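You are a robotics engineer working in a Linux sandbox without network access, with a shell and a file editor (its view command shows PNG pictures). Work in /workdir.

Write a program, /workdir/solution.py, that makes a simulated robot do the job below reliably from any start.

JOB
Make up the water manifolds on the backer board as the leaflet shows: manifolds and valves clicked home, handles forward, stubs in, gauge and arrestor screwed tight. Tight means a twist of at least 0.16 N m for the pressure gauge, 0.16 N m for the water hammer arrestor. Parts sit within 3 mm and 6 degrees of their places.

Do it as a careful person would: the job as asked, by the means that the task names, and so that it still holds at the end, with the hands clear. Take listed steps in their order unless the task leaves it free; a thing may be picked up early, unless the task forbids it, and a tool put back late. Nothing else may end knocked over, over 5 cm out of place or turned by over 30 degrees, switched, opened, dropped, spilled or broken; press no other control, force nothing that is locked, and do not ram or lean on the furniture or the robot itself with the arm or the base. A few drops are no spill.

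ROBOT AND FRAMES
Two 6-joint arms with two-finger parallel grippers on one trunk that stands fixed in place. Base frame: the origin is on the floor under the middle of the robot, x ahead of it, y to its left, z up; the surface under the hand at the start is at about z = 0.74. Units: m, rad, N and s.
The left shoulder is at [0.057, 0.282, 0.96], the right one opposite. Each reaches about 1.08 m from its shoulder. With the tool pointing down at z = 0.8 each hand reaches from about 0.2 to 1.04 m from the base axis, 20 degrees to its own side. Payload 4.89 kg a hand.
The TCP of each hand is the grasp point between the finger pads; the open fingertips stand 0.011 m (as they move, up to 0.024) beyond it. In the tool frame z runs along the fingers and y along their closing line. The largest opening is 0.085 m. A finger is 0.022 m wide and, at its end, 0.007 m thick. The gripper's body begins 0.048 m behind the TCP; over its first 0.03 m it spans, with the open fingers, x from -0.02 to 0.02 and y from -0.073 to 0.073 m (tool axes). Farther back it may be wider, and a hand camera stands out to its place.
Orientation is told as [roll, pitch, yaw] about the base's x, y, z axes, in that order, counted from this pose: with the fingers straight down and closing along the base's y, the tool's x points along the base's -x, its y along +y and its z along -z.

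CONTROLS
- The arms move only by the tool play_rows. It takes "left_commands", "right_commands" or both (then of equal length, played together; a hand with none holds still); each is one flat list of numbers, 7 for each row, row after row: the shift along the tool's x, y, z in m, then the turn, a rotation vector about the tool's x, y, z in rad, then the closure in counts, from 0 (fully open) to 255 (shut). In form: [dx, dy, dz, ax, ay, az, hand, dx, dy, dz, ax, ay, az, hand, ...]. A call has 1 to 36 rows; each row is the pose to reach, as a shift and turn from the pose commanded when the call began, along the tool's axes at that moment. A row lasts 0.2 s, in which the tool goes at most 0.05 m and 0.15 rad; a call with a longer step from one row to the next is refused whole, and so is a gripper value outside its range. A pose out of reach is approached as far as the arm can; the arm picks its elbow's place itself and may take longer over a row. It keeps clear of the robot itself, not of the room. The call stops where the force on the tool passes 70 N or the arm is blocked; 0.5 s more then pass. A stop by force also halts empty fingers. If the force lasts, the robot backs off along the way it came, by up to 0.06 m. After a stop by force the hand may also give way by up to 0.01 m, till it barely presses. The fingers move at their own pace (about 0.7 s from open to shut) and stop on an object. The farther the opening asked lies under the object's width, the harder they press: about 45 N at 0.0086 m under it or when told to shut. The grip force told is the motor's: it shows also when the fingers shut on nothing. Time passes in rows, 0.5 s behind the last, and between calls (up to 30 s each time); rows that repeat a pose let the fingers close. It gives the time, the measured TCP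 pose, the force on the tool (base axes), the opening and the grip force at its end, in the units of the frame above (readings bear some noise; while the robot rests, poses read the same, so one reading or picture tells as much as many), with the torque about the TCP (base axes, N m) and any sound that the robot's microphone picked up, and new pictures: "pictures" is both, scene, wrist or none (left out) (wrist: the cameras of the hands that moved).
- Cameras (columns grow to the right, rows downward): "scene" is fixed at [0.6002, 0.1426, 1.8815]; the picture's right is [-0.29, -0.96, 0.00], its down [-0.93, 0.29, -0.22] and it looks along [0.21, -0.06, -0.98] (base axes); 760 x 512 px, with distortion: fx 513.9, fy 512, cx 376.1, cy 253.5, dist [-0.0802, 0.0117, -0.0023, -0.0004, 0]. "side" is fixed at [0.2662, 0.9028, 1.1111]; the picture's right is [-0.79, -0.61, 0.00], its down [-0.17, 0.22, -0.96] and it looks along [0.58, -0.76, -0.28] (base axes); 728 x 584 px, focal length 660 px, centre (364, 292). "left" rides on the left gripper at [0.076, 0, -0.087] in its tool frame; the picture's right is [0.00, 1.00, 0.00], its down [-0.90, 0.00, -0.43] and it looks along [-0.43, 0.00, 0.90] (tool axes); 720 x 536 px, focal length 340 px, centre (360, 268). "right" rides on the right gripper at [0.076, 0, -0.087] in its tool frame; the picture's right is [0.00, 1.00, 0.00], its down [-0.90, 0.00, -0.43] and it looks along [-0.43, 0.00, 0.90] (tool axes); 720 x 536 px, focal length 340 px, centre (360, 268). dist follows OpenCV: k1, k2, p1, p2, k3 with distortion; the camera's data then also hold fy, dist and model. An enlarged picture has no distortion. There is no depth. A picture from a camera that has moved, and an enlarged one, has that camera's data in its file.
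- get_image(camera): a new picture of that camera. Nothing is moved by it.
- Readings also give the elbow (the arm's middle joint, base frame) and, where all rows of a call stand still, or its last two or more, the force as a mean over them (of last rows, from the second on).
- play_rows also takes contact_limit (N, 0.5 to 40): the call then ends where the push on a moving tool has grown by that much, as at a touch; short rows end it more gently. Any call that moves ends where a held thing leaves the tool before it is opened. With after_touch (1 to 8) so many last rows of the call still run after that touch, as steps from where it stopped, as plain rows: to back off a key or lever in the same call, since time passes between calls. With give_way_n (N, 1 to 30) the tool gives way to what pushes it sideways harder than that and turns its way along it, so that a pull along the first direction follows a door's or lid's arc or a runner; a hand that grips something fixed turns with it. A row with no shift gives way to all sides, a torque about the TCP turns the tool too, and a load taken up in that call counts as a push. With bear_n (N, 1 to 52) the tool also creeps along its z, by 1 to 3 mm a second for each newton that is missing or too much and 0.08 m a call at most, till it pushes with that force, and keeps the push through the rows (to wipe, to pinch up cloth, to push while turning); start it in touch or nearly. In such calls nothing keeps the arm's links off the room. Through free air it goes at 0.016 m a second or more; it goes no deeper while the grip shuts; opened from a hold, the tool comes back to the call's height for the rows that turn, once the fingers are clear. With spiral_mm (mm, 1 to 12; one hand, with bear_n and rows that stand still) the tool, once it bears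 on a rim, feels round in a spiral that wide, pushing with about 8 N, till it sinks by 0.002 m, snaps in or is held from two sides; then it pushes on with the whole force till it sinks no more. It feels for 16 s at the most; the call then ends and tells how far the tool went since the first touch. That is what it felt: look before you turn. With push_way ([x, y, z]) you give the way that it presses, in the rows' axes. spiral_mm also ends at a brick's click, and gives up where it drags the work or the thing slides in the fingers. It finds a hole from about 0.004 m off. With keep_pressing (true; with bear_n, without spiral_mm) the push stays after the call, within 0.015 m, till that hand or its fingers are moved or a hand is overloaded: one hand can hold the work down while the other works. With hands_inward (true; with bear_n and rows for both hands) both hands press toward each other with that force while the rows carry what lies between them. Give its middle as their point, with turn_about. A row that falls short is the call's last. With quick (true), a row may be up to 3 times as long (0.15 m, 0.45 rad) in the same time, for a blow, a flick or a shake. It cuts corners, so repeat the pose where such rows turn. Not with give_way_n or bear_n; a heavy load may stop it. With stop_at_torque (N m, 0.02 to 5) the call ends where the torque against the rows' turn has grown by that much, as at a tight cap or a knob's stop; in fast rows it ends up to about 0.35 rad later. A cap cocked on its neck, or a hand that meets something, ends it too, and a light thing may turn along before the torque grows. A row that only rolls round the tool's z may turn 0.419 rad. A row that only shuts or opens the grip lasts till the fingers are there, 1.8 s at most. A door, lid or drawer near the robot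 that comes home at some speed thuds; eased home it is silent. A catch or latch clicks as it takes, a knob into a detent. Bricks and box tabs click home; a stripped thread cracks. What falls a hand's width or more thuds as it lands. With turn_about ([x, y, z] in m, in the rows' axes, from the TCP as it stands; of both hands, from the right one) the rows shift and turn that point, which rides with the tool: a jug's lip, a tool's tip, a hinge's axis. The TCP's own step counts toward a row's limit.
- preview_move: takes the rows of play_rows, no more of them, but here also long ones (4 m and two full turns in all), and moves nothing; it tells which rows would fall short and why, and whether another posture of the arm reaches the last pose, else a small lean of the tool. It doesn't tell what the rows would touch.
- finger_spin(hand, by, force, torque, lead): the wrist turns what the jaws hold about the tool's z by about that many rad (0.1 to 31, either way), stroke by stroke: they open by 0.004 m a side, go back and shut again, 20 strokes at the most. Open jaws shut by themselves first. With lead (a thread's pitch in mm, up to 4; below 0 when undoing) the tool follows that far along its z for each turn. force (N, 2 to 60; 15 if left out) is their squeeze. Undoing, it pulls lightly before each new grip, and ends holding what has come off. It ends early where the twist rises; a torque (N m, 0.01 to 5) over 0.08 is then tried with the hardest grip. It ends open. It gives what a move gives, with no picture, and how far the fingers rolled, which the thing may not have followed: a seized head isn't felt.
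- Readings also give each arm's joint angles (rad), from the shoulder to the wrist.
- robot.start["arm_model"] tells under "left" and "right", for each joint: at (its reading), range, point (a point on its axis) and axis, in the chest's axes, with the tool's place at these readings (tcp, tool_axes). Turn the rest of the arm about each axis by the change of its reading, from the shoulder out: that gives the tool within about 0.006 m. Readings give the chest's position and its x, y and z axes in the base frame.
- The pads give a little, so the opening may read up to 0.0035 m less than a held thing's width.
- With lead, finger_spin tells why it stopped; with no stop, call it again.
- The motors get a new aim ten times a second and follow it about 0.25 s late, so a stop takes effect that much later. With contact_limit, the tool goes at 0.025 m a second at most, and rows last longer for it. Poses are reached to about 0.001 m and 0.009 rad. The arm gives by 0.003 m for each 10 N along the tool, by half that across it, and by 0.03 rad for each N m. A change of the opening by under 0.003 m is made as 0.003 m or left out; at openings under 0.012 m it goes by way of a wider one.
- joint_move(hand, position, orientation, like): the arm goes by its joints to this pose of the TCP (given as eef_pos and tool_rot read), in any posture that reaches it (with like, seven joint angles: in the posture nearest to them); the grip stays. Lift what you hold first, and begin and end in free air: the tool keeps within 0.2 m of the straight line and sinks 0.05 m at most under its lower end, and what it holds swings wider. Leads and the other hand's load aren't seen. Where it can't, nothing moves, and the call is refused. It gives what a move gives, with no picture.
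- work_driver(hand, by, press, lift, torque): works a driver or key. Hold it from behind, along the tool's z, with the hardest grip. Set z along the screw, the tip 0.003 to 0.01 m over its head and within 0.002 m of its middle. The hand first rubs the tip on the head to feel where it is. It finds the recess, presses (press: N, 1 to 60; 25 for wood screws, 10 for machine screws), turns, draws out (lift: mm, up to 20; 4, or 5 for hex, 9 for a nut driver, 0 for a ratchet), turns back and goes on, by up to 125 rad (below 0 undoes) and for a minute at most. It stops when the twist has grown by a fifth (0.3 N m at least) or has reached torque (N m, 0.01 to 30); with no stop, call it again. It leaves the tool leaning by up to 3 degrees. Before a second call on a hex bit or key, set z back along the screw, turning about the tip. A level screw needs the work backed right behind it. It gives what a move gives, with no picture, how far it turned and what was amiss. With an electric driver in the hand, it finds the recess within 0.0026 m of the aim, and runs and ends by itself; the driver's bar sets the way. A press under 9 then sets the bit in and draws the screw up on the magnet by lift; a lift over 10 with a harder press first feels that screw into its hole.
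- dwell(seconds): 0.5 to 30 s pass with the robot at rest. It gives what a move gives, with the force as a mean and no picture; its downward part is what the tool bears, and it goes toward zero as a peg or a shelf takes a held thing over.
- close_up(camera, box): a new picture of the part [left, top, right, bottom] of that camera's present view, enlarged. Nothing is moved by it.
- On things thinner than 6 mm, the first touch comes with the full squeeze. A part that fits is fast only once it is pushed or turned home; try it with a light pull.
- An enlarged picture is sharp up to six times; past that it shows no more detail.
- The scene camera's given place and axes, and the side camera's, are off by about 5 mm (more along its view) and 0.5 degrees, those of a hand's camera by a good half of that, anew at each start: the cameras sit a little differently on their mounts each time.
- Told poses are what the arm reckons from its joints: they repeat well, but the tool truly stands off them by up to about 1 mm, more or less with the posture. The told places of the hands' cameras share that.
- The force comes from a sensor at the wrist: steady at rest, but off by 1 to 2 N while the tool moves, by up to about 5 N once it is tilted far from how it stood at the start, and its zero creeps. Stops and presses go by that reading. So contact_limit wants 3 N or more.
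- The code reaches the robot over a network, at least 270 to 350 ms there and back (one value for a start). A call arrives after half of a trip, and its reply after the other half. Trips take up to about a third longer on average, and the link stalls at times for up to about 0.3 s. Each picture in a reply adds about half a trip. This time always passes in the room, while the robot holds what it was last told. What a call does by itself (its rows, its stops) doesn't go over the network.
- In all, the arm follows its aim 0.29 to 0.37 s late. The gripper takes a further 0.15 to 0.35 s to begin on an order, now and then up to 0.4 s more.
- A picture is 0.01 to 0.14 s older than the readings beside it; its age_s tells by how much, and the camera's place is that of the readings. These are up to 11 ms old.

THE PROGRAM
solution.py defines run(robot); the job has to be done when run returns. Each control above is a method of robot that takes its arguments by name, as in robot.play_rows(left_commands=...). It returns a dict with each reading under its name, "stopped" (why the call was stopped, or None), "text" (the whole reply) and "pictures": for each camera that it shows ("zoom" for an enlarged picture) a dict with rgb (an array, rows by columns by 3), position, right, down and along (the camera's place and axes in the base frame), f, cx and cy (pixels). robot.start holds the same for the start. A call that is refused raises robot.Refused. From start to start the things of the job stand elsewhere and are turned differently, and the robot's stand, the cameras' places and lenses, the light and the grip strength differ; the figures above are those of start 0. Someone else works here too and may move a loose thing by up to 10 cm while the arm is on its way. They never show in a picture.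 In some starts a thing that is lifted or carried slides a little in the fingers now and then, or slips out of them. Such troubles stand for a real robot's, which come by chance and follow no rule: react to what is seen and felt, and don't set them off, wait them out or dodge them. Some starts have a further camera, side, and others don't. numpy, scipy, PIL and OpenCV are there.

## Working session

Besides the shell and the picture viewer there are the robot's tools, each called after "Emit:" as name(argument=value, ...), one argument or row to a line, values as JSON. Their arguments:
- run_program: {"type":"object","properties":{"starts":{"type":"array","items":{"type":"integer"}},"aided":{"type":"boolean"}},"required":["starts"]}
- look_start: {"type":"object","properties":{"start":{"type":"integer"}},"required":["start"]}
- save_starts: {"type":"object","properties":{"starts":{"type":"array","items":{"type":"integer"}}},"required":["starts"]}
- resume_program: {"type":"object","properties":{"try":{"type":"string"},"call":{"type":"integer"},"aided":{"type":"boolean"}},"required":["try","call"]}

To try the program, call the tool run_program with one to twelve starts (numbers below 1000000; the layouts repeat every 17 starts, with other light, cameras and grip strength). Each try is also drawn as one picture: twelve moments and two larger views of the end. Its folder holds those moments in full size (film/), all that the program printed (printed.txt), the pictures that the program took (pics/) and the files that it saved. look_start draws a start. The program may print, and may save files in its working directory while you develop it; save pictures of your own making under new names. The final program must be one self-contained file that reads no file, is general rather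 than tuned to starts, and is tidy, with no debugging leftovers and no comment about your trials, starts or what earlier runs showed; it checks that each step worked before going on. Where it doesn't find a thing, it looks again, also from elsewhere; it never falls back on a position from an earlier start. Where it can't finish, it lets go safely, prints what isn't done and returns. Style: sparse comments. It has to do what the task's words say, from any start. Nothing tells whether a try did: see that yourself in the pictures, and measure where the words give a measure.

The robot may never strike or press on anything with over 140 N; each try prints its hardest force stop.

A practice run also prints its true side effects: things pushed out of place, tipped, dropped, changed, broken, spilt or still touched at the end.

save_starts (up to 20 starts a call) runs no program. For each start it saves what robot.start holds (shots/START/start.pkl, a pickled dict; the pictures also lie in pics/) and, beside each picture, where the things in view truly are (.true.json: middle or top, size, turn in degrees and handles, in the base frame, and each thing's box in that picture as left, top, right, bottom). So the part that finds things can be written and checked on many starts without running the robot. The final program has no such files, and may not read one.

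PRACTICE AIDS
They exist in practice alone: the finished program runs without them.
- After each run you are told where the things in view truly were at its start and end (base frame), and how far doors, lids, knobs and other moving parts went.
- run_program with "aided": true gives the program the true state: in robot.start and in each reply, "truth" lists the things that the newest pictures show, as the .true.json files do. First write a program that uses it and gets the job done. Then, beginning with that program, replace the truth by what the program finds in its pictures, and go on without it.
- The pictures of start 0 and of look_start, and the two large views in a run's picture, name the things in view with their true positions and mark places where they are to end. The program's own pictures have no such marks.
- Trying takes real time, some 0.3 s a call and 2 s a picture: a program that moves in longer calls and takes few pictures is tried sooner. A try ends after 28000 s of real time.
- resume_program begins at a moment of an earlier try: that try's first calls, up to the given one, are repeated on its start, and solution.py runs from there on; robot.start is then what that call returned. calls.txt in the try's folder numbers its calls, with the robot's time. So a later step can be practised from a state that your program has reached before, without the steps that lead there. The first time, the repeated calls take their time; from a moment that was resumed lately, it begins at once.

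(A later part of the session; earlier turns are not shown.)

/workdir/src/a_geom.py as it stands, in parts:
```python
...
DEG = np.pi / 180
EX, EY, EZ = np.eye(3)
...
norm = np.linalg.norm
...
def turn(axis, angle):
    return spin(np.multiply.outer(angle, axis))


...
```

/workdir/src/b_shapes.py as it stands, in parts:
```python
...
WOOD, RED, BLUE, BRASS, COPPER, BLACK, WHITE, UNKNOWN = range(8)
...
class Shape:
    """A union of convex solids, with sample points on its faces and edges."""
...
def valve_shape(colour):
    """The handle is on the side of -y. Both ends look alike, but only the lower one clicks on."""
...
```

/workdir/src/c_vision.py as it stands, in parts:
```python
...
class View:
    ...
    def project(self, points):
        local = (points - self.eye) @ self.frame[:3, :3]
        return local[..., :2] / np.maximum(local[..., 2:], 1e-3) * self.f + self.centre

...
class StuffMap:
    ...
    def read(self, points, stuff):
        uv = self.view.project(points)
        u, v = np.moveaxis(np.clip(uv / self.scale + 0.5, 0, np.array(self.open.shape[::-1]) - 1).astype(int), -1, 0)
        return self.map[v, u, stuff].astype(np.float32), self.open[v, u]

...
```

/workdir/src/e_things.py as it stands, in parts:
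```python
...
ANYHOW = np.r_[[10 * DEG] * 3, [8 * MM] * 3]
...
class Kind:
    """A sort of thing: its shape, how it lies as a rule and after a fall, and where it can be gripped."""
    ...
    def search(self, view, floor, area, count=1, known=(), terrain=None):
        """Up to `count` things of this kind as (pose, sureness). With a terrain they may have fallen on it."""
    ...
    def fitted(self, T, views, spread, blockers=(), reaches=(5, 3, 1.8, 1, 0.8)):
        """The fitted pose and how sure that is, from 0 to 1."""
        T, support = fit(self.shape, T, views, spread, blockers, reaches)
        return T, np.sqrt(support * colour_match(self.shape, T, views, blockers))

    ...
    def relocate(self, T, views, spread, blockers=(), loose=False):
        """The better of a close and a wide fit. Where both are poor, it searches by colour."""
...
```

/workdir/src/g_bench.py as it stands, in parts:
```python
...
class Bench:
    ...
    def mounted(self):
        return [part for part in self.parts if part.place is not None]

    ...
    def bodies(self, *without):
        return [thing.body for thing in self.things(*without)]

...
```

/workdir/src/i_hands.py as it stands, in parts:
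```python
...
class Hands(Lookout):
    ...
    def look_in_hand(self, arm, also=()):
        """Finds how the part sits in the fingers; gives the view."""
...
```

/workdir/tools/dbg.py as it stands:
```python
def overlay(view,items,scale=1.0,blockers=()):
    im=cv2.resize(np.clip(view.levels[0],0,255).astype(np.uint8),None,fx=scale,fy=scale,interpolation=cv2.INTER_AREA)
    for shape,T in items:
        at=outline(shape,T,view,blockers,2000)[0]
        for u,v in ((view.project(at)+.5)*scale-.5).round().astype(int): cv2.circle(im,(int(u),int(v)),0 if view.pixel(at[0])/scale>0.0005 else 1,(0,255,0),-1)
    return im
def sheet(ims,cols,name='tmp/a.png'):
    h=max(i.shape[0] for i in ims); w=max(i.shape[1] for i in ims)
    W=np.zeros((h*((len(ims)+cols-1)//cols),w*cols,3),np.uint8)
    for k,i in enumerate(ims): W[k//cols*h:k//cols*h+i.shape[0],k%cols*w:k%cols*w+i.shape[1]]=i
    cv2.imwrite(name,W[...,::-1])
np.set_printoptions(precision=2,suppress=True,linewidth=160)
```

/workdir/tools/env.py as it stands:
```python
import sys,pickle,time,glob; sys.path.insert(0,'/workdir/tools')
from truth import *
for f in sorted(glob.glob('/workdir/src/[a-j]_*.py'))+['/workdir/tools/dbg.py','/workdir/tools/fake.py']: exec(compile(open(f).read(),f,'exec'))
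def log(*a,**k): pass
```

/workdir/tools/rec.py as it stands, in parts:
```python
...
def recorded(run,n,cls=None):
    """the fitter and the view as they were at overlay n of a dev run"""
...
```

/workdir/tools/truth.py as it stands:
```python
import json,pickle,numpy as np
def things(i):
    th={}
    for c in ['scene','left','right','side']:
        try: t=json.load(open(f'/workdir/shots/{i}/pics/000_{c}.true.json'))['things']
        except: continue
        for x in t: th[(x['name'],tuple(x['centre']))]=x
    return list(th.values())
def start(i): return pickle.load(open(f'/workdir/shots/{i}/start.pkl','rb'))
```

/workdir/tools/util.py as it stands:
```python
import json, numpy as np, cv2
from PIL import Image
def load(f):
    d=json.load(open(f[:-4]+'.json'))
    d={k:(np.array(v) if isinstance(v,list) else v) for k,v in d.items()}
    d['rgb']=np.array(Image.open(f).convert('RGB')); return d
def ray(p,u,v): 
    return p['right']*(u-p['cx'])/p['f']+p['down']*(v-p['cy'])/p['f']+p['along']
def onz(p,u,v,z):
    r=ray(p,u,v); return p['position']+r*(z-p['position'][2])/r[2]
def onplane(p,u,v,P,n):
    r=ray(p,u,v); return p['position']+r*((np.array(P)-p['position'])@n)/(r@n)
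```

View /workdir/tmp/m.jpg

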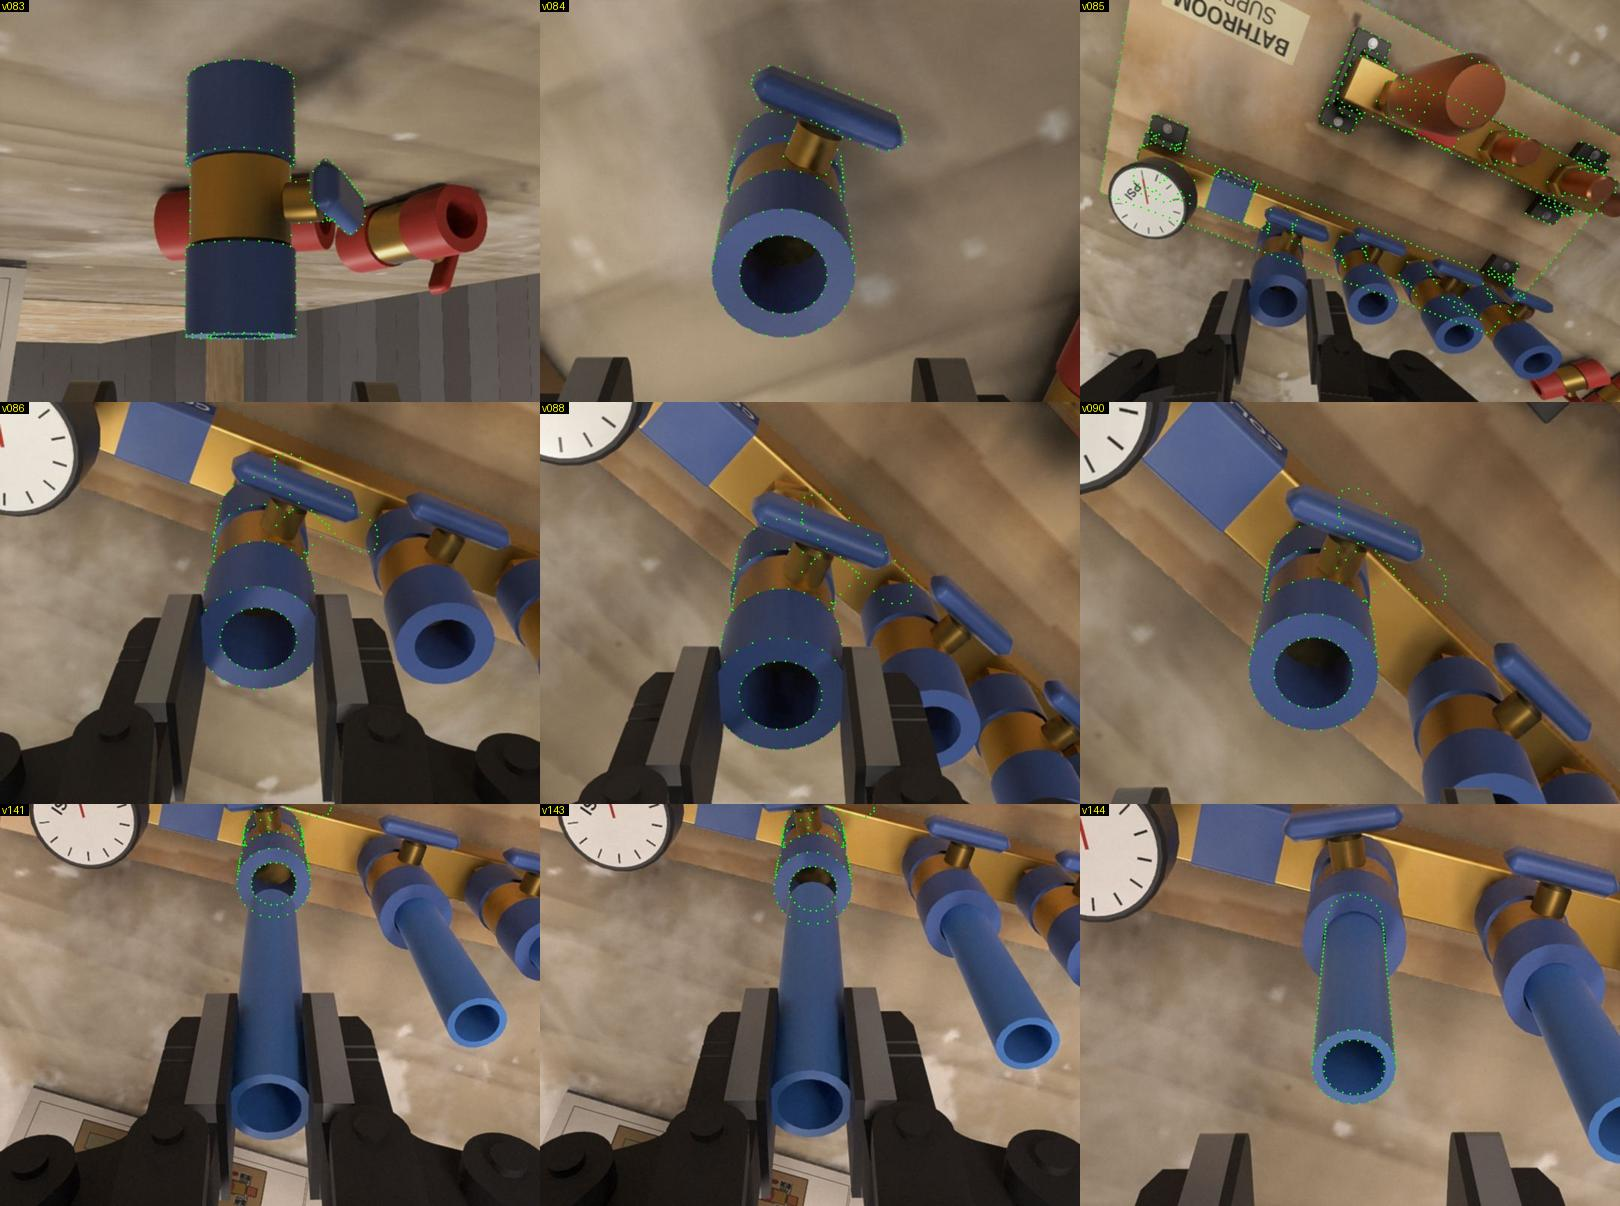

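```bash
cd /workdir && export OMP_NUM_THREADS=1; cat > tmp/x5.py <<'E'
exec(open('/workdir/tools/env.py').read()); exec(open('/workdir/tools/rec.py').read())
np.set_printoptions(precision=2,suppress=True,linewidth=220)
import re
H={}
for c in (BLUE,RED):
    s=valve_shape(c); H[c]=(Kind('h',Shape([(s.solids[k],s.stuff[k]) for k in (1,2)],2),c),Shape([(s.solids[k],s.stuff[k]) for k in (0,3,5)]))
offs=np.array([-30,-20,-12,-8,-5,-2.5,0,2.5,5,8,12,20,30])
for run in sys.argv[1:]:
    for l in open(run+'/printed.txt'):
        m=re.match(r'\d+ (SEATED|in hand) (\w+ valve) ([\d.]+) .*\[(\d+)\]',l)
        if not m: continue
        b,arm,v=recorded(run,int(m[4])); b.hand_view=lambda *a:v
        if m[1]=='SEATED':
            part=min((p for p in b.mounted() if p.name==m[2]),key=lambda p:norm(v.project(p.middle)-v.size/2)); bl=b.bodies(part)
            T,s=part.kind.relocate(part.T,[v],ANYHOW,bl)
        else:
            part=arm.held; b.look_in_hand(arm); v.blockers.pop(); T=arm.tool@arm.in_hand; bl=[]
        h,body=H[part.kind.stuff]; t=time.time()
        S=np.array([h.fitted(T@turn(EZ,o*DEG),[v],ANYHOW/300,bl+[(body,T)],(0.8,))[1] for o in offs])
        print(run[-2:],m[1][:2],m[4],m[3][:4],S,f'{time.time()-t:.1f}',flush=True)
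E
(python tmp/x5.py runs/026_start{69,63,64} > tmp/o1.txt 2>&1 & python tmp/x5.py runs/026_start{65,66,67} > tmp/o2.txt 2>&1; wait); head -34 tmp/o1.txt; cat tmp/o1.txt tmp/o2.txt | python -c "
import sys,re,numpy as np
L=[l for l in sys.stdin if '[' in l]
for w in ('SE','in'):
    A=np.array([np.array(re.search(r'\[(.*)\]',l)[1].split(),float) for l in L if l.split()[1]==w])
    print(w,len(A)); print(np.percentile(A,[0,5,50,95,100],axis=0).round(2)); print(np.bincount(A.argmax(1)))"
```

```text
69 in 47 0.90 [0.47 0.53 0.53 0.48 0.48 0.73 0.85 0.64 0.54 0.57 0.51 0.42 0.26] 0.1
69 in 51 0.81 [0.28 0.44 0.4  0.46 0.54 0.65 0.8  0.66 0.57 0.45 0.43 0.44 0.31] 0.1
69 in 53 0.84 [0.35 0.47 0.59 0.54 0.63 0.63 0.8  0.64 0.57 0.48 0.49 0.39 0.3 ] 0.0
69 SE 55 0.84 [0.42 0.44 0.53 0.5  0.6  0.57 0.83 0.67 0.57 0.48 0.5  0.37 0.31] 0.1
69 in 57 0.64 [0.   0.   0.   0.   0.   0.   0.   0.   0.   0.   0.17 0.11 0.09] 0.0
69 in 61 0.79 [0.39 0.36 0.54 0.52 0.66 0.7  0.79 0.64 0.62 0.52 0.54 0.43 0.35] 0.1
69 in 63 0.81 [0.32 0.42 0.51 0.54 0.67 0.68 0.8  0.58 0.66 0.58 0.58 0.51 0.43] 0.1
69 SE 65 0.86 [0.31 0.39 0.53 0.51 0.58 0.65 0.82 0.59 0.52 0.51 0.54 0.36 0.3 ] 0.1
69 in 67 0.80 [0.   0.   0.   0.   0.   0.   0.   0.   0.   0.   0.   0.   0.18] 0.1
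69 in 71 0.84 [0.36 0.38 0.45 0.5  0.62 0.63 0.75 0.63 0.62 0.56 0.5  0.43 0.39] 0.1
69 in 73 0.83 [0.36 0.35 0.46 0.5  0.58 0.66 0.74 0.67 0.68 0.55 0.46 0.43 0.39] 0.1
69 SE 75 0.85 [0.31 0.37 0.53 0.54 0.58 0.64 0.82 0.63 0.59 0.51 0.5  0.43 0.32] 0.1
69 in 79 0.90 [0.   0.   0.   0.   0.   0.   0.   0.   0.   0.   0.   0.17 0.47] 0.1
69 in 82 0.85 [0.4  0.44 0.54 0.59 0.55 0.65 0.8  0.64 0.51 0.45 0.45 0.42 0.27] 0.1
69 in 86 0.76 [0.27 0.32 0.38 0.41 0.42 0.47 0.52 0.53 0.52 0.51 0.54 0.69 0.47] 0.1
69 in 88 0.78 [0.36 0.41 0.36 0.46 0.48 0.51 0.54 0.51 0.57 0.51 0.56 0.54 0.5 ] 0.1
69 SE 90 0.74 [0.32 0.4  0.43 0.43 0.44 0.48 0.48 0.44 0.46 0.41 0.45 0.49 0.51] 0.1
69 in 94 0.92 [0.49 0.51 0.63 0.69 0.62 0.82 0.89 0.72 0.63 0.61 0.63 0.51 0.35] 0.0
69 in 100 0.94 [0.41 0.4  0.52 0.52 0.5  0.73 0.88 0.76 0.57 0.58 0.44 0.35 0.38] 0.0
69 in 102 0.94 [0.39 0.43 0.5  0.51 0.53 0.72 0.88 0.77 0.59 0.57 0.42 0.4  0.38] 0.1
69 SE 104 0.93 [0.3  0.38 0.61 0.44 0.56 0.64 0.93 0.66 0.61 0.5  0.45 0.41 0.32] 0.1
69 in 106 0.90 [0.54 0.64 0.6  0.68 0.75 0.76 0.85 0.72 0.68 0.66 0.6  0.49 0.35] 0.1
69 in 112 0.86 [0.55 0.54 0.49 0.71 0.56 0.69 0.72 0.63 0.57 0.54 0.46 0.46 0.42] 0.1
69 in 114 0.87 [0.48 0.4  0.58 0.68 0.67 0.76 0.87 0.63 0.63 0.58 0.53 0.45 0.36] 0.1
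69 SE 116 0.82 [0.37 0.53 0.55 0.56 0.5  0.55 0.73 0.52 0.45 0.46 0.46 0.43 0.35] 0.1
63 in 39 0.86 [0.48 0.46 0.48 0.47 0.54 0.78 0.82 0.63 0.59 0.68 0.64 0.63 0.39] 0.1
63 in 43 0.87 [0.29 0.43 0.38 0.48 0.58 0.73 0.77 0.67 0.53 0.52 0.46 0.41 0.34] 0.1
63 in 45 0.86 [0.37 0.37 0.47 0.55 0.53 0.7  0.79 0.68 0.54 0.5  0.4  0.33 0.39] 0.1
63 SE 47 0.85 [0.42 0.46 0.54 0.53 0.64 0.74 0.82 0.68 0.58 0.46 0.52 0.38 0.32] 0.1
63 in 49 0.84 [0.43 0.41 0.56 0.56 0.54 0.75 0.82 0.65 0.57 0.6  0.6  0.6  0.39] 0.1
63 in 53 0.87 [0.37 0.39 0.41 0.44 0.55 0.7  0.8  0.71 0.56 0.48 0.48 0.34 0.39] 0.1
63 in 55 0.87 [0.32 0.37 0.43 0.48 0.53 0.67 0.76 0.66 0.54 0.47 0.47 0.32 0.35] 0.0
63 SE 57 0.78 [0.36 0.39 0.53 0.55 0.6  0.65 0.77 0.7  0.62 0.48 0.52 0.36 0.31] 0.1
63 in 59 0.66 [0.   0.   0.   0.   0.   0.   0.   0.   0.   0.   0.   0.   0.13] 0.1
SE 40
[[0.17 0.26 0.41 0.27 0.43 0.46 0.48 0.43 0.4  0.35 0.29 0.21 0.21]
 [0.28 0.35 0.43 0.42 0.44 0.5  0.64 0.44 0.44 0.38 0.39 0.35 0.26]
 [0.36 0.43 0.5  0.51 0.56 0.62 0.8  0.61 0.55 0.48 0.5  0.42 0.32]
 [0.44 0.53 0.56 0.57 0.62 0.71 0.89 0.7  0.62 0.53 0.55 0.47 0.42]
 [0.46 0.55 0.61 0.57 0.64 0.76 0.93 0.74 0.65 0.58 0.59 0.51 0.51]]
[ 0  0  0  0  0  0 39  0  0  0  0  0  1]
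in 114
[[0.   0.   0.   0.   0.   0.   0.   0.   0.   0.   0.   0.   0.  ]
 [0.   0.   0.   0.   0.   0.   0.   0.   0.   0.   0.   0.07 0.  ]
 [0.38 0.43 0.49 0.54 0.56 0.67 0.78 0.64 0.57 0.54 0.5  0.42 0.37]
 [0.54 0.54 0.64 0.68 0.67 0.79 0.88 0.75 0.66 0.65 0.62 0.54 0.48]
 [0.65 0.64 0.68 0.75 0.75 0.83 0.92 0.81 0.7  0.68 0.68 0.69 0.51]]
[ 3  0  0  1  0  1 93  0  3  2  1  4  6]
```

```bash
cd /workdir && wc -l src/* && cat src/e_things.py
```

```text
   103 src/a_geom.py
   191 src/b_shapes.py
   286 src/c_vision.py
   161 src/d_arm.py
   251 src/e_things.py
    98 src/f_terrain.py
   376 src/g_bench.py
   254 src/h_plan.py
   140 src/i_hands.py
   318 src/j_job.py
  2178 total
# ---------------------------------------------------------------- the things on the bench

BENCH_WIDTH, BLOCK_TOP, STUB_HEIGHT = 1.235, 36 * MM, 57 * MM
HOLES = np.array([(x, y, 0) for x in (-55, 0, 55) for y in (-27.5, 27.5)]) * MM
UPRIGHT, LYING = np.eye(4), turn(EY, -90 * DEG)
RESTING = np.r_[1.5 * DEG, 1.5 * DEG, 10 * DEG, 8 * MM, 8 * MM, 1 * MM]
ANYHOW = np.r_[[10 * DEG] * 3, [8 * MM] * 3]
ON_BOARD = np.r_[0.3 * DEG, 0.3 * DEG, 2 * DEG, 4 * MM, 4 * MM, 1 * MM]
FOUND, LIKELY, SURE = 0.52, 0.62, 0.72
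Hold = collections.namedtuple('Hold', 'at width cost frame rolls firm', defaults=(0, UPRIGHT, 24, True))


class Kind:
    """A sort of thing: its shape, how it lies as a rule and after a fall, and where it can be gripped."""

    def __init__(self, name, shape, stuff, rests=(UPRIGHT,), falls=(), holds=(), sort=None):
        self.name, self.shape, self.stuff, self.holds, self.sort = name, shape, stuff, holds, sort
        self.round = sort in ('screw', 'stub')
        self.twins = (UPRIGHT, DOWN) if sort in ('valve', 'stub') else (UPRIGHT,)
        self.rests, self.falls = ([self.rested(R) for R in poses] for poses in (rests, falls))

    def rested(self, T):
        """The same attitude, resting on the plane z = 0 over the origin."""
        T = pose(T[:3, :3], np.zeros(3)) @ shift(-self.shape.middle)
        return shift(-apply(T, self.shape.corners)[:, 2].min() * EZ) @ T

    def nearest(self, T, like):
        """Of the poses that come to the same as T, the one most like the given one."""
        T = max((T @ twin for twin in self.twins), key=lambda U: np.sum(U[:3, :3] * like[:3, :3]))
        R = inv(T) @ like
        return T @ turn(EZ, self.round * np.arctan2(R[1, 0] - R[0, 1], R[0, 0] + R[1, 1]))

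    def guesses(self, stuffs, rest, floor, area):
        """Resting poses that put the thing's telling colour on a spot of that colour."""
        shape = self.shape
        yaws = np.arange(0, 2 * np.pi, np.clip(7 * MM / shape.radius, 3 * DEG, 15 * DEG))
        pitch = max(7 * MM, shape.radius / 20)
        if self.round and abs(rest[2, 2]) > 0.99:
            yaws, pitch = yaws[:1], 2.5 * MM
        upward = np.where(shape.skin_stuff == self.stuff, shape.skin_normal @ rest[2, :3], -2)
        own = apply(rest, shape.skin[upward > upward.max() - 0.4])
        own = own[own[:, 2] > own[:, 2].max() - 12 * MM]
        anchor = own[norm(own - own.mean(0), axis=1).argmin()]
        spots = stuffs.spots(self.stuff, floor + anchor[2], pitch, area)
        return (shift(spots)[:, None] @ turn(EZ, yaws) @ shift(-anchor) @ rest).reshape(-1, 4, 4)

    def search(self, view, floor, area, count=1, known=(), terrain=None):
        """Up to `count` things of this kind as (pose, sureness). With a terrain they may have fallen on it."""
        shape = self.shape
        stuffs = StuffMap(view, np.r_[np.mean(area, axis=0), floor], known, np.clip(shape.radius / 30, 1 * MM, 3 * MM))
        ways = itertools.product(self.rests + self.falls * bool(terrain), np.arange(4 if terrain else 1) * 17.5 * MM)
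        poses = []
        for rest, height in ways:
            batch = self.guesses(stuffs, rest, floor + height, area)
            if terrain and len(batch):
                room = terrain.room(terrain.fine, apply(batch, shape.skin[:40]))
                batch = batch[(room < 10 * MM) & ((room > -12 * MM) | (height == 0))]
            if len(batch) > 3000:
                batch = batch[np.argsort(-stuffs.score(shape, batch, 12))[:max(3000, len(batch) // 20)]]
            poses.append(batch)
        poses = np.concatenate(poses)
        return self.best(poses, view, stuffs, count, known, bool(terrain)) if len(poses) else []

    def best(self, poses, view, stuffs, count, known, fallen):
        shape, found = self.shape, []
        scores, middles = stuffs.score(shape, poses, 60), apply(poses, shape.middle)
        spread = np.r_[np.array([fallen, fallen, 1]) * 5 * MM / shape.radius, 4 * MM, 4 * MM, 0]
        for tries in range(count + 8):
            if scores.max() < 0.1 or sum(sure > SURE for _, sure in found) >= count and tries > count:
                break
            here, tried = norm((middles - middles[scores.argmax()])[:, :2], axis=1) < 30 * MM, []
            while len(tried) < 4 and (scores * here).max() > 0.05:
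                T = poses[(scores * here).argmax()]
                alike = np.max([np.einsum('nij,ij->n', poses[:, :3, :3], (T @ twin)[:3, :3]) for twin in self.twins], 0)
                scores[here & (alike > 2.3)] = 0
                T = polish(shape, T, [stuffs], spread, 4, 50)[0]
                tried.append(self.refine(T, [view], ANYHOW if fallen else RESTING, known, True))
            scores[here] = 0
            T, sure = max(tried, key=lambda pair: pair[1])
            sure *= 0.6 + 0.4 * ramp(in_sight(shape, T, view, known)[1], 0.2, 0.6)
            rivals = [pair for pair in found if norm(apply(T, shape.middle) - apply(pair[0], shape.middle)) < 0.025]
            if sure > max([FOUND] + [other for _, other in rivals]):
                found = [pair for pair in found if not any(pair is rival for rival in rivals)] + [(T, sure)]
        return sorted(found, key=lambda pair: -pair[1])[:count]

    def fitted(self, T, views, spread, blockers=(), reaches=(5, 3, 1.8, 1, 0.8)):
        """The fitted pose and how sure that is, from 0 to 1."""
        T, support = fit(self.shape, T, views, spread, blockers, reaches)
        return T, np.sqrt(support * colour_match(self.shape, T, views, blockers))

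    def handle_hidden(self, T, views, blockers):
        """From 0 where a view shows a valve's handle well, to 1 where none shows it."""
        shown = [self.shape.skin_solid[in_sight(self.shape, T, view, blockers)[0]] for view in views]
        return ramp(max((solids == HANDLE).sum() for solids in shown), 8, 3)

    def refine(self, T, views, spread, blockers=(), loose=False):
        """The best fit over the turns of a hexagon. A loose valve's handle may be on any side."""
        def doubt(U):
            return 0.15 * self.handle_hidden(U, views, blockers)

        turns = turn(EZ, np.arange(3 if self.sort == 'screw' else 1) * 20 * DEG)
        T, sure = max((self.fitted(T @ R, views, spread, blockers) for R in turns), key=lambda pair: pair[1])
        if self.sort == 'valve' and loose and FOUND / 2 < sure < SURE + 0.08 + doubt(T):
            turned = np.array([about(T[:3, 3], turn(EZ, np.pi)) @ T, *T @ turn(EZ, np.arange(1, 18) * 20 * DEG)])
            lows = apply(turned, self.shape.corners)[..., 2].min(1)
            turned = turned[lows > lows[0] - 4 * MM]
            U = max(turned, key=lambda U: colour_match(self.shape, U, views, blockers) - doubt(U))
            U, other = self.fitted(U, views, spread, blockers)
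            if other - doubt(U) > sure - doubt(T) + 0.03:
                return U, other
        return T, sure

    def relocate(self, T, views, spread, blockers=(), loose=False):
        """The better of a close and a wide fit. Where both are poor, it searches by colour."""
        best = max(self.fitted(T, views, spread, blockers, (1.5, 1, 0.8)),
                   self.refine(T, views, spread, blockers, loose), key=lambda pair: pair[1])
        if best[1] < SURE + 0.1:
            maps = [StuffMap(view, apply(T, self.shape.middle), blockers) for view in views]
            reach = np.r_[np.minimum(spread[:3], 7 * MM / self.shape.radius), spread[3:]]
            other = self.refine(polish(self.shape, T, maps, reach)[0], views, spread, blockers, loose)
            best = other if other[1] > best[1] + 0.02 else best
        return best


class Thing:
    def __init__(self, kind):
        self.kind, self.shape, self.name = kind, kind.shape, kind.name
        self.T = self.place = self.columns = self.handled = None
        self.pushed_from = []

    def left_at(self, T):
        self.T = self.handled = T

    def seen_at(self, T):
        """Takes a sighting over. Of two like ends, the top is the one that it was; parts are laid out with x up."""
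        if self.handled is not None:
            T = self.kind.nearest(T, self.handled)
        elif T[2, 0] < -0.5:
            T = T @ self.kind.twins[-1]
        if self.kind.round and abs(T[2, 2]) < 0.95:
            T = T @ turn(EZ, np.arctan2(T[2, 1], T[2, 0]))
        self.T, self.handled = T, None if self.handled is None else T

    @property
    def middle(self):
        return apply(self.T, self.shape.middle)

    @property
    def body(self):
        return self.shape, self.T


def make_kinds():
    """All kinds, the easiest to recognise first."""
    def lying(rolls, slopes):
        return [turn(EY, slope * DEG) @ LYING @ turn(EZ, roll * DEG) for roll in rolls for slope in slopes]

    colours, sides = ((BLUE, 'cold'), (RED, 'hot')), turn(EX, np.array([-90, 90]) * DEG)
    kinds = {'board': Kind('backer board', board_shape(), BLUE),
             'leaflet': Kind('leaflet', leaflet_shape(), WOOD),
             'block': Kind('stub block', Shape([(box((-86, 86), (-56, 56), (0, 36)), WOOD)], 8), WOOD)}
    for colour, word in colours:
        middle = LENGTH[colour] / 2 - 5
        holds = [Hold((middle + x, 0, 15), 26, abs(x) / 50, rolls=2) for x in (0, -25, 25)]
        holds += [Hold((middle + x, 0, 13), 26, 0.5, side, 2) for side in sides for x in (-28, 28)]
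        holds.append(Hold((middle, 0, 47), 16, 1.5))
        kinds['manifold', colour] = Kind(word + ' manifold', manifold_shape(colour), colour, [UPRIGHT, *sides],
                                         turn(EX, np.array([-120, -55, 55, 120]) * DEG), holds, 'manifold')
    for colour, word in colours:
        holds = [Hold((0, 0, 21), 25, 0, turn(EZ, 22.5 * DEG), 8), Hold((0, 0, 21), 26.3, 0.2, firm=False),
                 Hold((0, 0, -21), 26.3, 0.2, DOWN, firm=False), Hold((0, 0, 0), 26.3, 2, rolls=12, firm=False),
                 *(Hold((0, 0, 0), 64, 3, side, 2, False) for side in sides)]
        kinds['valve', colour] = Kind(word + ' valve', valve_shape(colour), colour, [UPRIGHT, *lying([8], [0])],
                                      lying([35, 62, 90], [0]) + lying([8, -35, -75], [-26, 26]), holds, 'valve')
    holds = [Hold((0, 0, 50), 28), Hold((0, 0, 32), 28, 0.15), Hold((0, 0, 68), 28, 0.6),
             Hold((0, 0, 7), 23, 3, DOWN, firm=False)]
    kinds['arrestor'] = Kind('water hammer arrestor', arrestor_shape(), COPPER, [UPRIGHT, LYING],
                             [DOWN, *lying([0], [-22, 22])], holds, 'screw')
    kinds['gauge'] = Kind('pressure gauge', gauge_shape(), WHITE, falls=lying([0], [55]),
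                          holds=[Hold((0, 0, 32), 43), Hold((0, 0, 7), 23, 3, firm=False)], sort='screw')
    kinds['fallen gauge'] = Kind('pressure gauge', gauge_shape(), BRASS, [LYING, DOWN], lying([0], [-25, 25]),
                                 sort='screw')
    for colour, word in colours:
        places = ((28, 0, 24), (42, 2, 24), (35, 2, 2), (21, 1, 2), (14, 1, 2), (7, 1, 2), (0, 1, 2))
        holds = [Hold((0, 0, z * end[2, 2]), 16, cost, end, rolls, z == 28)
                 for end in (UPRIGHT, DOWN) for z, cost, rolls in places]
        kinds['stub', colour] = Kind(word + ' stub', stub_shape(colour), colour, [UPRIGHT, LYING],
                                     lying([0], [20, 45]), holds, 'stub')
        kinds['stub top', colour] = Kind(word + ' stub', stub_shape(colour, -21), colour, sort='stub')
    return kinds


def grid(xs, ys, z):
    x, y = np.meshgrid(xs, ys, indexing='ij')
    return np.stack([x, y, np.full(x.shape, z)], axis=-1)


def bench_tint(views, top, bodies):
    """The bench top's colour in these views of one camera."""
    points, colours = grid(np.arange(0.6, 1.0, 0.006), np.arange(-0.5, 0.55, 0.006), top).reshape(-1, 3), []
    for view in views:
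        seen = points[view.holds(view.project(points))]
        colours += [view.colours(view.project(seen[None]))[0][~view.hidden(seen, bodies)]] if len(seen) else []
    colours = np.vstack([*colours, np.zeros((0, 3))])
    return np.median(colours if len(colours) > 50 else views[0].levels[3].reshape(-1, 3), axis=0)


def find_edges(view, top):
    """The bench's front, right and left edges."""
    def rise(points):
        uv = view.project(points)
        rgb = np.log(view.colours(uv, view.level(points[0, 0], 4 * MM)) + 4)
        warm = np.ma.masked_array(2 * (rgb[..., 0] - rgb[..., 2]) + rgb[..., 1], ~view.holds(uv))
        steps = np.ma.median(np.clip(warm[6:] - warm[:-6], -0.8, 0.8), axis=1).filled(0)
        return np.pad(ndimage.uniform_filter1d(steps, 5), 3)
    xs, ys = np.arange(0.3, 0.72, 0.003), np.arange(-0.8, -0.42, 0.003)
    front = xs[rise(grid(xs, np.arange(-0.48, 0.48, 0.01), top)).argmax()]
    ends = [rise(grid(np.arange(0.04, 0.45, 0.01) + front, ys + d, top).swapaxes(0, 1)) for d in (0, BENCH_WIDTH)]
    right = ys[(ends[0] - ends[1]).argmax()]
    return front, right, right + BENCH_WIDTH


def find_leaflet(view, top, known):
    """Matches the pattern of the leaflet's drawings and blank margins."""
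    def sheet_points(patches):
        rng = np.random.default_rng(0)
        points = [rng.uniform((u0, v0, 0), (u1, v1, 0), (int(np.sqrt((u1 - u0) * (v1 - v0)) / 3), 3))
                  for u0, u1, v0, v1 in patches]
        return apply(LEAFLET_LEAN, np.vstack(points) * MM)
    stuffs = StuffMap(view, np.array([1.0, 0, top]), size=3 * MM)
    grey = view.levels[int(np.log2(stuffs.scale))][..., 1] + 1
    paper = cv2.morphologyEx(grey, cv2.MORPH_CLOSE, np.ones((35, 35)))
    stuffs.map[..., BLACK] = cv2.blur(ramp(grey / paper, 0.8, 0.5), (3, 3))
    for shape, T in known:
        stuffs.blank(stuffs.open, apply(T, shape.corners))
    ink, blank = sheet_points(LEAFLET_INK), sheet_points(LEAFLET_BLANK)

    def score(poses):
        (dark, seen), (soiled, clear) = (stuffs.read(apply(poses, points), BLACK) for points in (ink, blank))
        return np.where(seen, dark, 0.35).mean(-1) - np.where(clear, soiled, 0.15).mean(-1)

    best, span = shift([1.0, 0, top]) @ turn(EZ, -90 * DEG), np.array([0.3, 0.3, 30 * DEG])
    for count in (41, 11, 11):
        steps = np.linspace(-1, 1, count)
        places = shift(grid(steps * span[0], steps * span[1], 0).reshape(-1, 3))
        poses = np.array([places @ best @ turn(EZ, yaw) for yaw in np.linspace(-1, 1, 11) * span[2]])
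        scores = np.array([score(row) for row in poses])
        best, span = poses.reshape(-1, 4, 4)[scores.argmax()], span * [4 / count, 4 / count, 0.3]
    return best if scores.max() > 0.25 else None
```

```bash
cd /workdir && cat src/i_hands.py
```

```text
# ---------------------------------------------------------------- handling parts

class Hands(Lookout):
    def sight(self, arm, part):
        """Corrects a loose part's pose from a close look, searching round about if need be."""
        kind, others = part.kind, self.bodies(part)
        view = self.hand_view(arm, apply(part.T, part.shape.corners))
        T, sure = kind.relocate(part.T, [view], RESTING, others, part.handled is None)
        if sure < SURE + 0.1:
            tilted = kind.relocate(T if sure > FOUND else part.T, [view], ANYHOW, others, True)
            tilted = self.settled(part.shape, *tilted, view, others)
            T, sure = tilted if tilted[1] > sure + 0.06 else (T, sure)
        log('sight', part.name, sure, (apply(T, part.shape.middle) - part.middle) * 1e3, gap(kind.nearest(T, part.T), part.T)[1] / DEG, view=view, body=(part.shape, T))
        if sure < SURE:
            view = self.hand_view(arm, [part.middle], 0.15)
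            for found in self.find_parts(kind, 1, view, self.area_round(part.middle, 0.15), True, self.things(part)):
                T, sure = found if found[1] > sure + 0.05 else (T, sure)
            log(' wide', sure, (apply(T, part.shape.middle) - part.middle) * 1e3, view=view, body=(part.shape, T))
        if sure < FOUND:
            raise Lost(part)
        part.seen_at(T)

    def examine(self, kind):
        """Takes a close look at all loose parts of a kind."""
        for part in self.loose():
            if part.kind is kind and part.T is not None:
                arm = self.arms[int(part.middle[1] < 0)]
                self.go_and_look(arm, part.middle, 0.2, 0, 20 * DEG)
                self.sight(arm, part)

    def look_in_hand(self, arm, also=()):
        """Finds how the part sits in the fingers; gives the view."""
        part, kind = arm.held, arm.held.kind
        view = self.hand_view(arm, [*apply(arm.tool @ arm.in_hand, part.shape.corners), *also])
        expected = arm.tool @ arm.in_hand
        T, sure = kind.relocate(expected, [view], ANYHOW)
        if sure < SURE:
            slides = shift(grid(*[np.arange(-20, 21, 4) * MM] * 2, 0).reshape(-1, 3)[:, [0, 2, 1]])
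            swings = about(15 * MM * EZ, turn(EY, np.arange(-75, 76, 7.5) * DEG))
            poses = (arm.tool @ slides[:, None] @ swings @ arm.in_hand).reshape(-1, 4, 4)
            scores = StuffMap(view, expected[:3, 3]).score(part.shape, poses)
            for k in np.argsort(-scores)[:40:10]:
                other = kind.refine(poses[k], [view], ANYHOW)
                T, sure = other if other[1] > sure + (0.03 if other[1] > SURE else 0.12) else (T, sure)
        log('in hand', part.name, sure, arm.tool[:3, :3].T @ (apply(T, part.shape.middle) - apply(expected, part.shape.middle)) * 1e3, arm.tool[:3, :3].T @ rotvec(kind.nearest(T, expected) @ inv(expected)) / DEG, view=view, body=(part.shape, T))
        if sure < FOUND:
            raise Setback(f'the {part.name} cannot be made out in the hand')
        arm.in_hand = inv(arm.tool) @ (T if kind.sort == 'screw' else kind.nearest(T, expected))
        view.blockers.append((part.shape, T))
        return view

    def reach_in(self, arm, part, tool):
        """Brings the open jaws from the hover pose round the part."""
        arm.glide(tool @ shift(-0.7 * HOVER * EZ))
        if arm.glide(tool, contact_limit=6):
            if gap(arm.tool, tool)[0] > 5 * MM:
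                self.withdraw(arm)
                raise Lost(part, 'has something in the way')
            arm.play([arm.tool @ shift(-1.5 * MM * EZ)] * 2)

    def take(self, part, move):
        """Picks the part up; gives False if the look at it calls for another plan."""
        arm, before, terrain = move.arm, part.T, self.terrain(part)
        self.travel(arm, move.tool @ shift(-HOVER * EZ), roomy(move.tool, move.width, terrain))
        self.sight(arm, part)
        tool = (part.kind.nearest(part.T, before) if part.kind.round else part.T) @ inv(before) @ move.tool
        far, turned = gap(tool, move.tool)
        if far > 15 * MM or turned > 10 * DEG or hand_room(tool[None], arm.opening, terrain)[0] < -1 * MM:
            return False
        self.reach_in(arm, part, tool)
        opening = arm.opening
        arm.grip(SHUT)
        log('grip', arm.width * 1e3, arm.force)
        if not -4 * MM < arm.width - move.width < 2.5 * MM:
            arm.grip(max(opening, arm.width + 2 * TIGHT_PLAY))
            self.withdraw(arm)
            raise Lost(part, 'was not between the fingers')
        arm.held, arm.in_hand, low = part, inv(arm.tool) @ part.T, arm.tool
        if arm.glide(shift(LIFT * EZ) @ low, 0.5, contact_limit=20):
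            arm.glide(low, contact_limit=20)
            self.release(arm, arm.width)
            raise Lost(part, 'does not come free')
        return True

    def nudge(self, part, arm, tool, path):
        """Pushes a part along with the shut fingertips."""
        self.travel(arm, tool @ shift(-HOVER * EZ), SHUT)
        self.reach_in(arm, part, tool)
        part.pushed_from.append(part.middle)
        arm.glide(shift(path) @ arm.tool, contact_limit=5)
        part.left_at(shift((arm.tool - tool)[:3, 3] * [1, 1, 0] - 7 * MM * unit(path)) @ part.T)
        log('drag', path * 1e3, (arm.tool - tool)[:3, 3] * 1e3)
        arm.glide(shift(-3 * MM * unit(path)) @ arm.tool)
        self.withdraw(arm)

    def aimed(self, arm, target, height):
        """The tool pose that holds the part so high over the target."""
        return shift(height * EZ) @ arm.held.kind.nearest(target, arm.tool @ arm.in_hand) @ inv(arm.in_hand)

    def aim(self, arm, target, height):
        """Brings the part over the target, provided that the hand has room all the way down."""
        tools = np.array([self.aimed(arm, target, h) for h in np.linspace(0, min(height, STRAIGHT), 3)])
        terrain = self.terrain()
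        room, reachable = arm_room(arm, tools, terrain)
        if min(room.min() + 0.015, hand_room(tools, arm.width, terrain).min() + 2 * MM) < 0 or not reachable.all():
            raise Setback(f'the {arm.held.name} sits badly in the hand')
        arm.glide(self.aimed(arm, target, height), 0.4)

    def withdraw(self, arm):
        arm.glide(arm.tool @ shift(-HOVER * EZ), 0.5)

    def release(self, arm, width):
        part, arm.held = arm.held, None
        part.left_at(arm.tool @ arm.in_hand)
        arm.grip(roomy(arm.tool, width, self.terrain(part)))
        self.withdraw(arm)

    def stand(self, arm, target, seen=True):
        """Sets the held part down on the bench."""
        def height():
            return (arm.tool @ arm.in_hand)[2, 3] - target[2, 3]

        part = arm.held
        self.travel(arm, shift(30 * MM * EZ) @ target @ inv(arm.in_hand))
        if seen:
            self.look_in_hand(arm)
            self.aim(arm, target, 12 * MM)
        arm.creep(-(height() + 6 * MM) * EZ)
        log('stand', height() * 1e3)
        if seen and height() > 6 * MM:
            self.look_in_hand(arm)
        if seen and height() > 6 * MM:
            self.bad_spots.append(target[:3, 3])
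            arm.glide(shift(30 * MM * EZ) @ arm.tool, 0.5)
            raise Setback(f'something lies where the {part.name} was to stand')
        self.release(arm, arm.width)
        part.seen_at(target)
        self.sight(arm, part)
```

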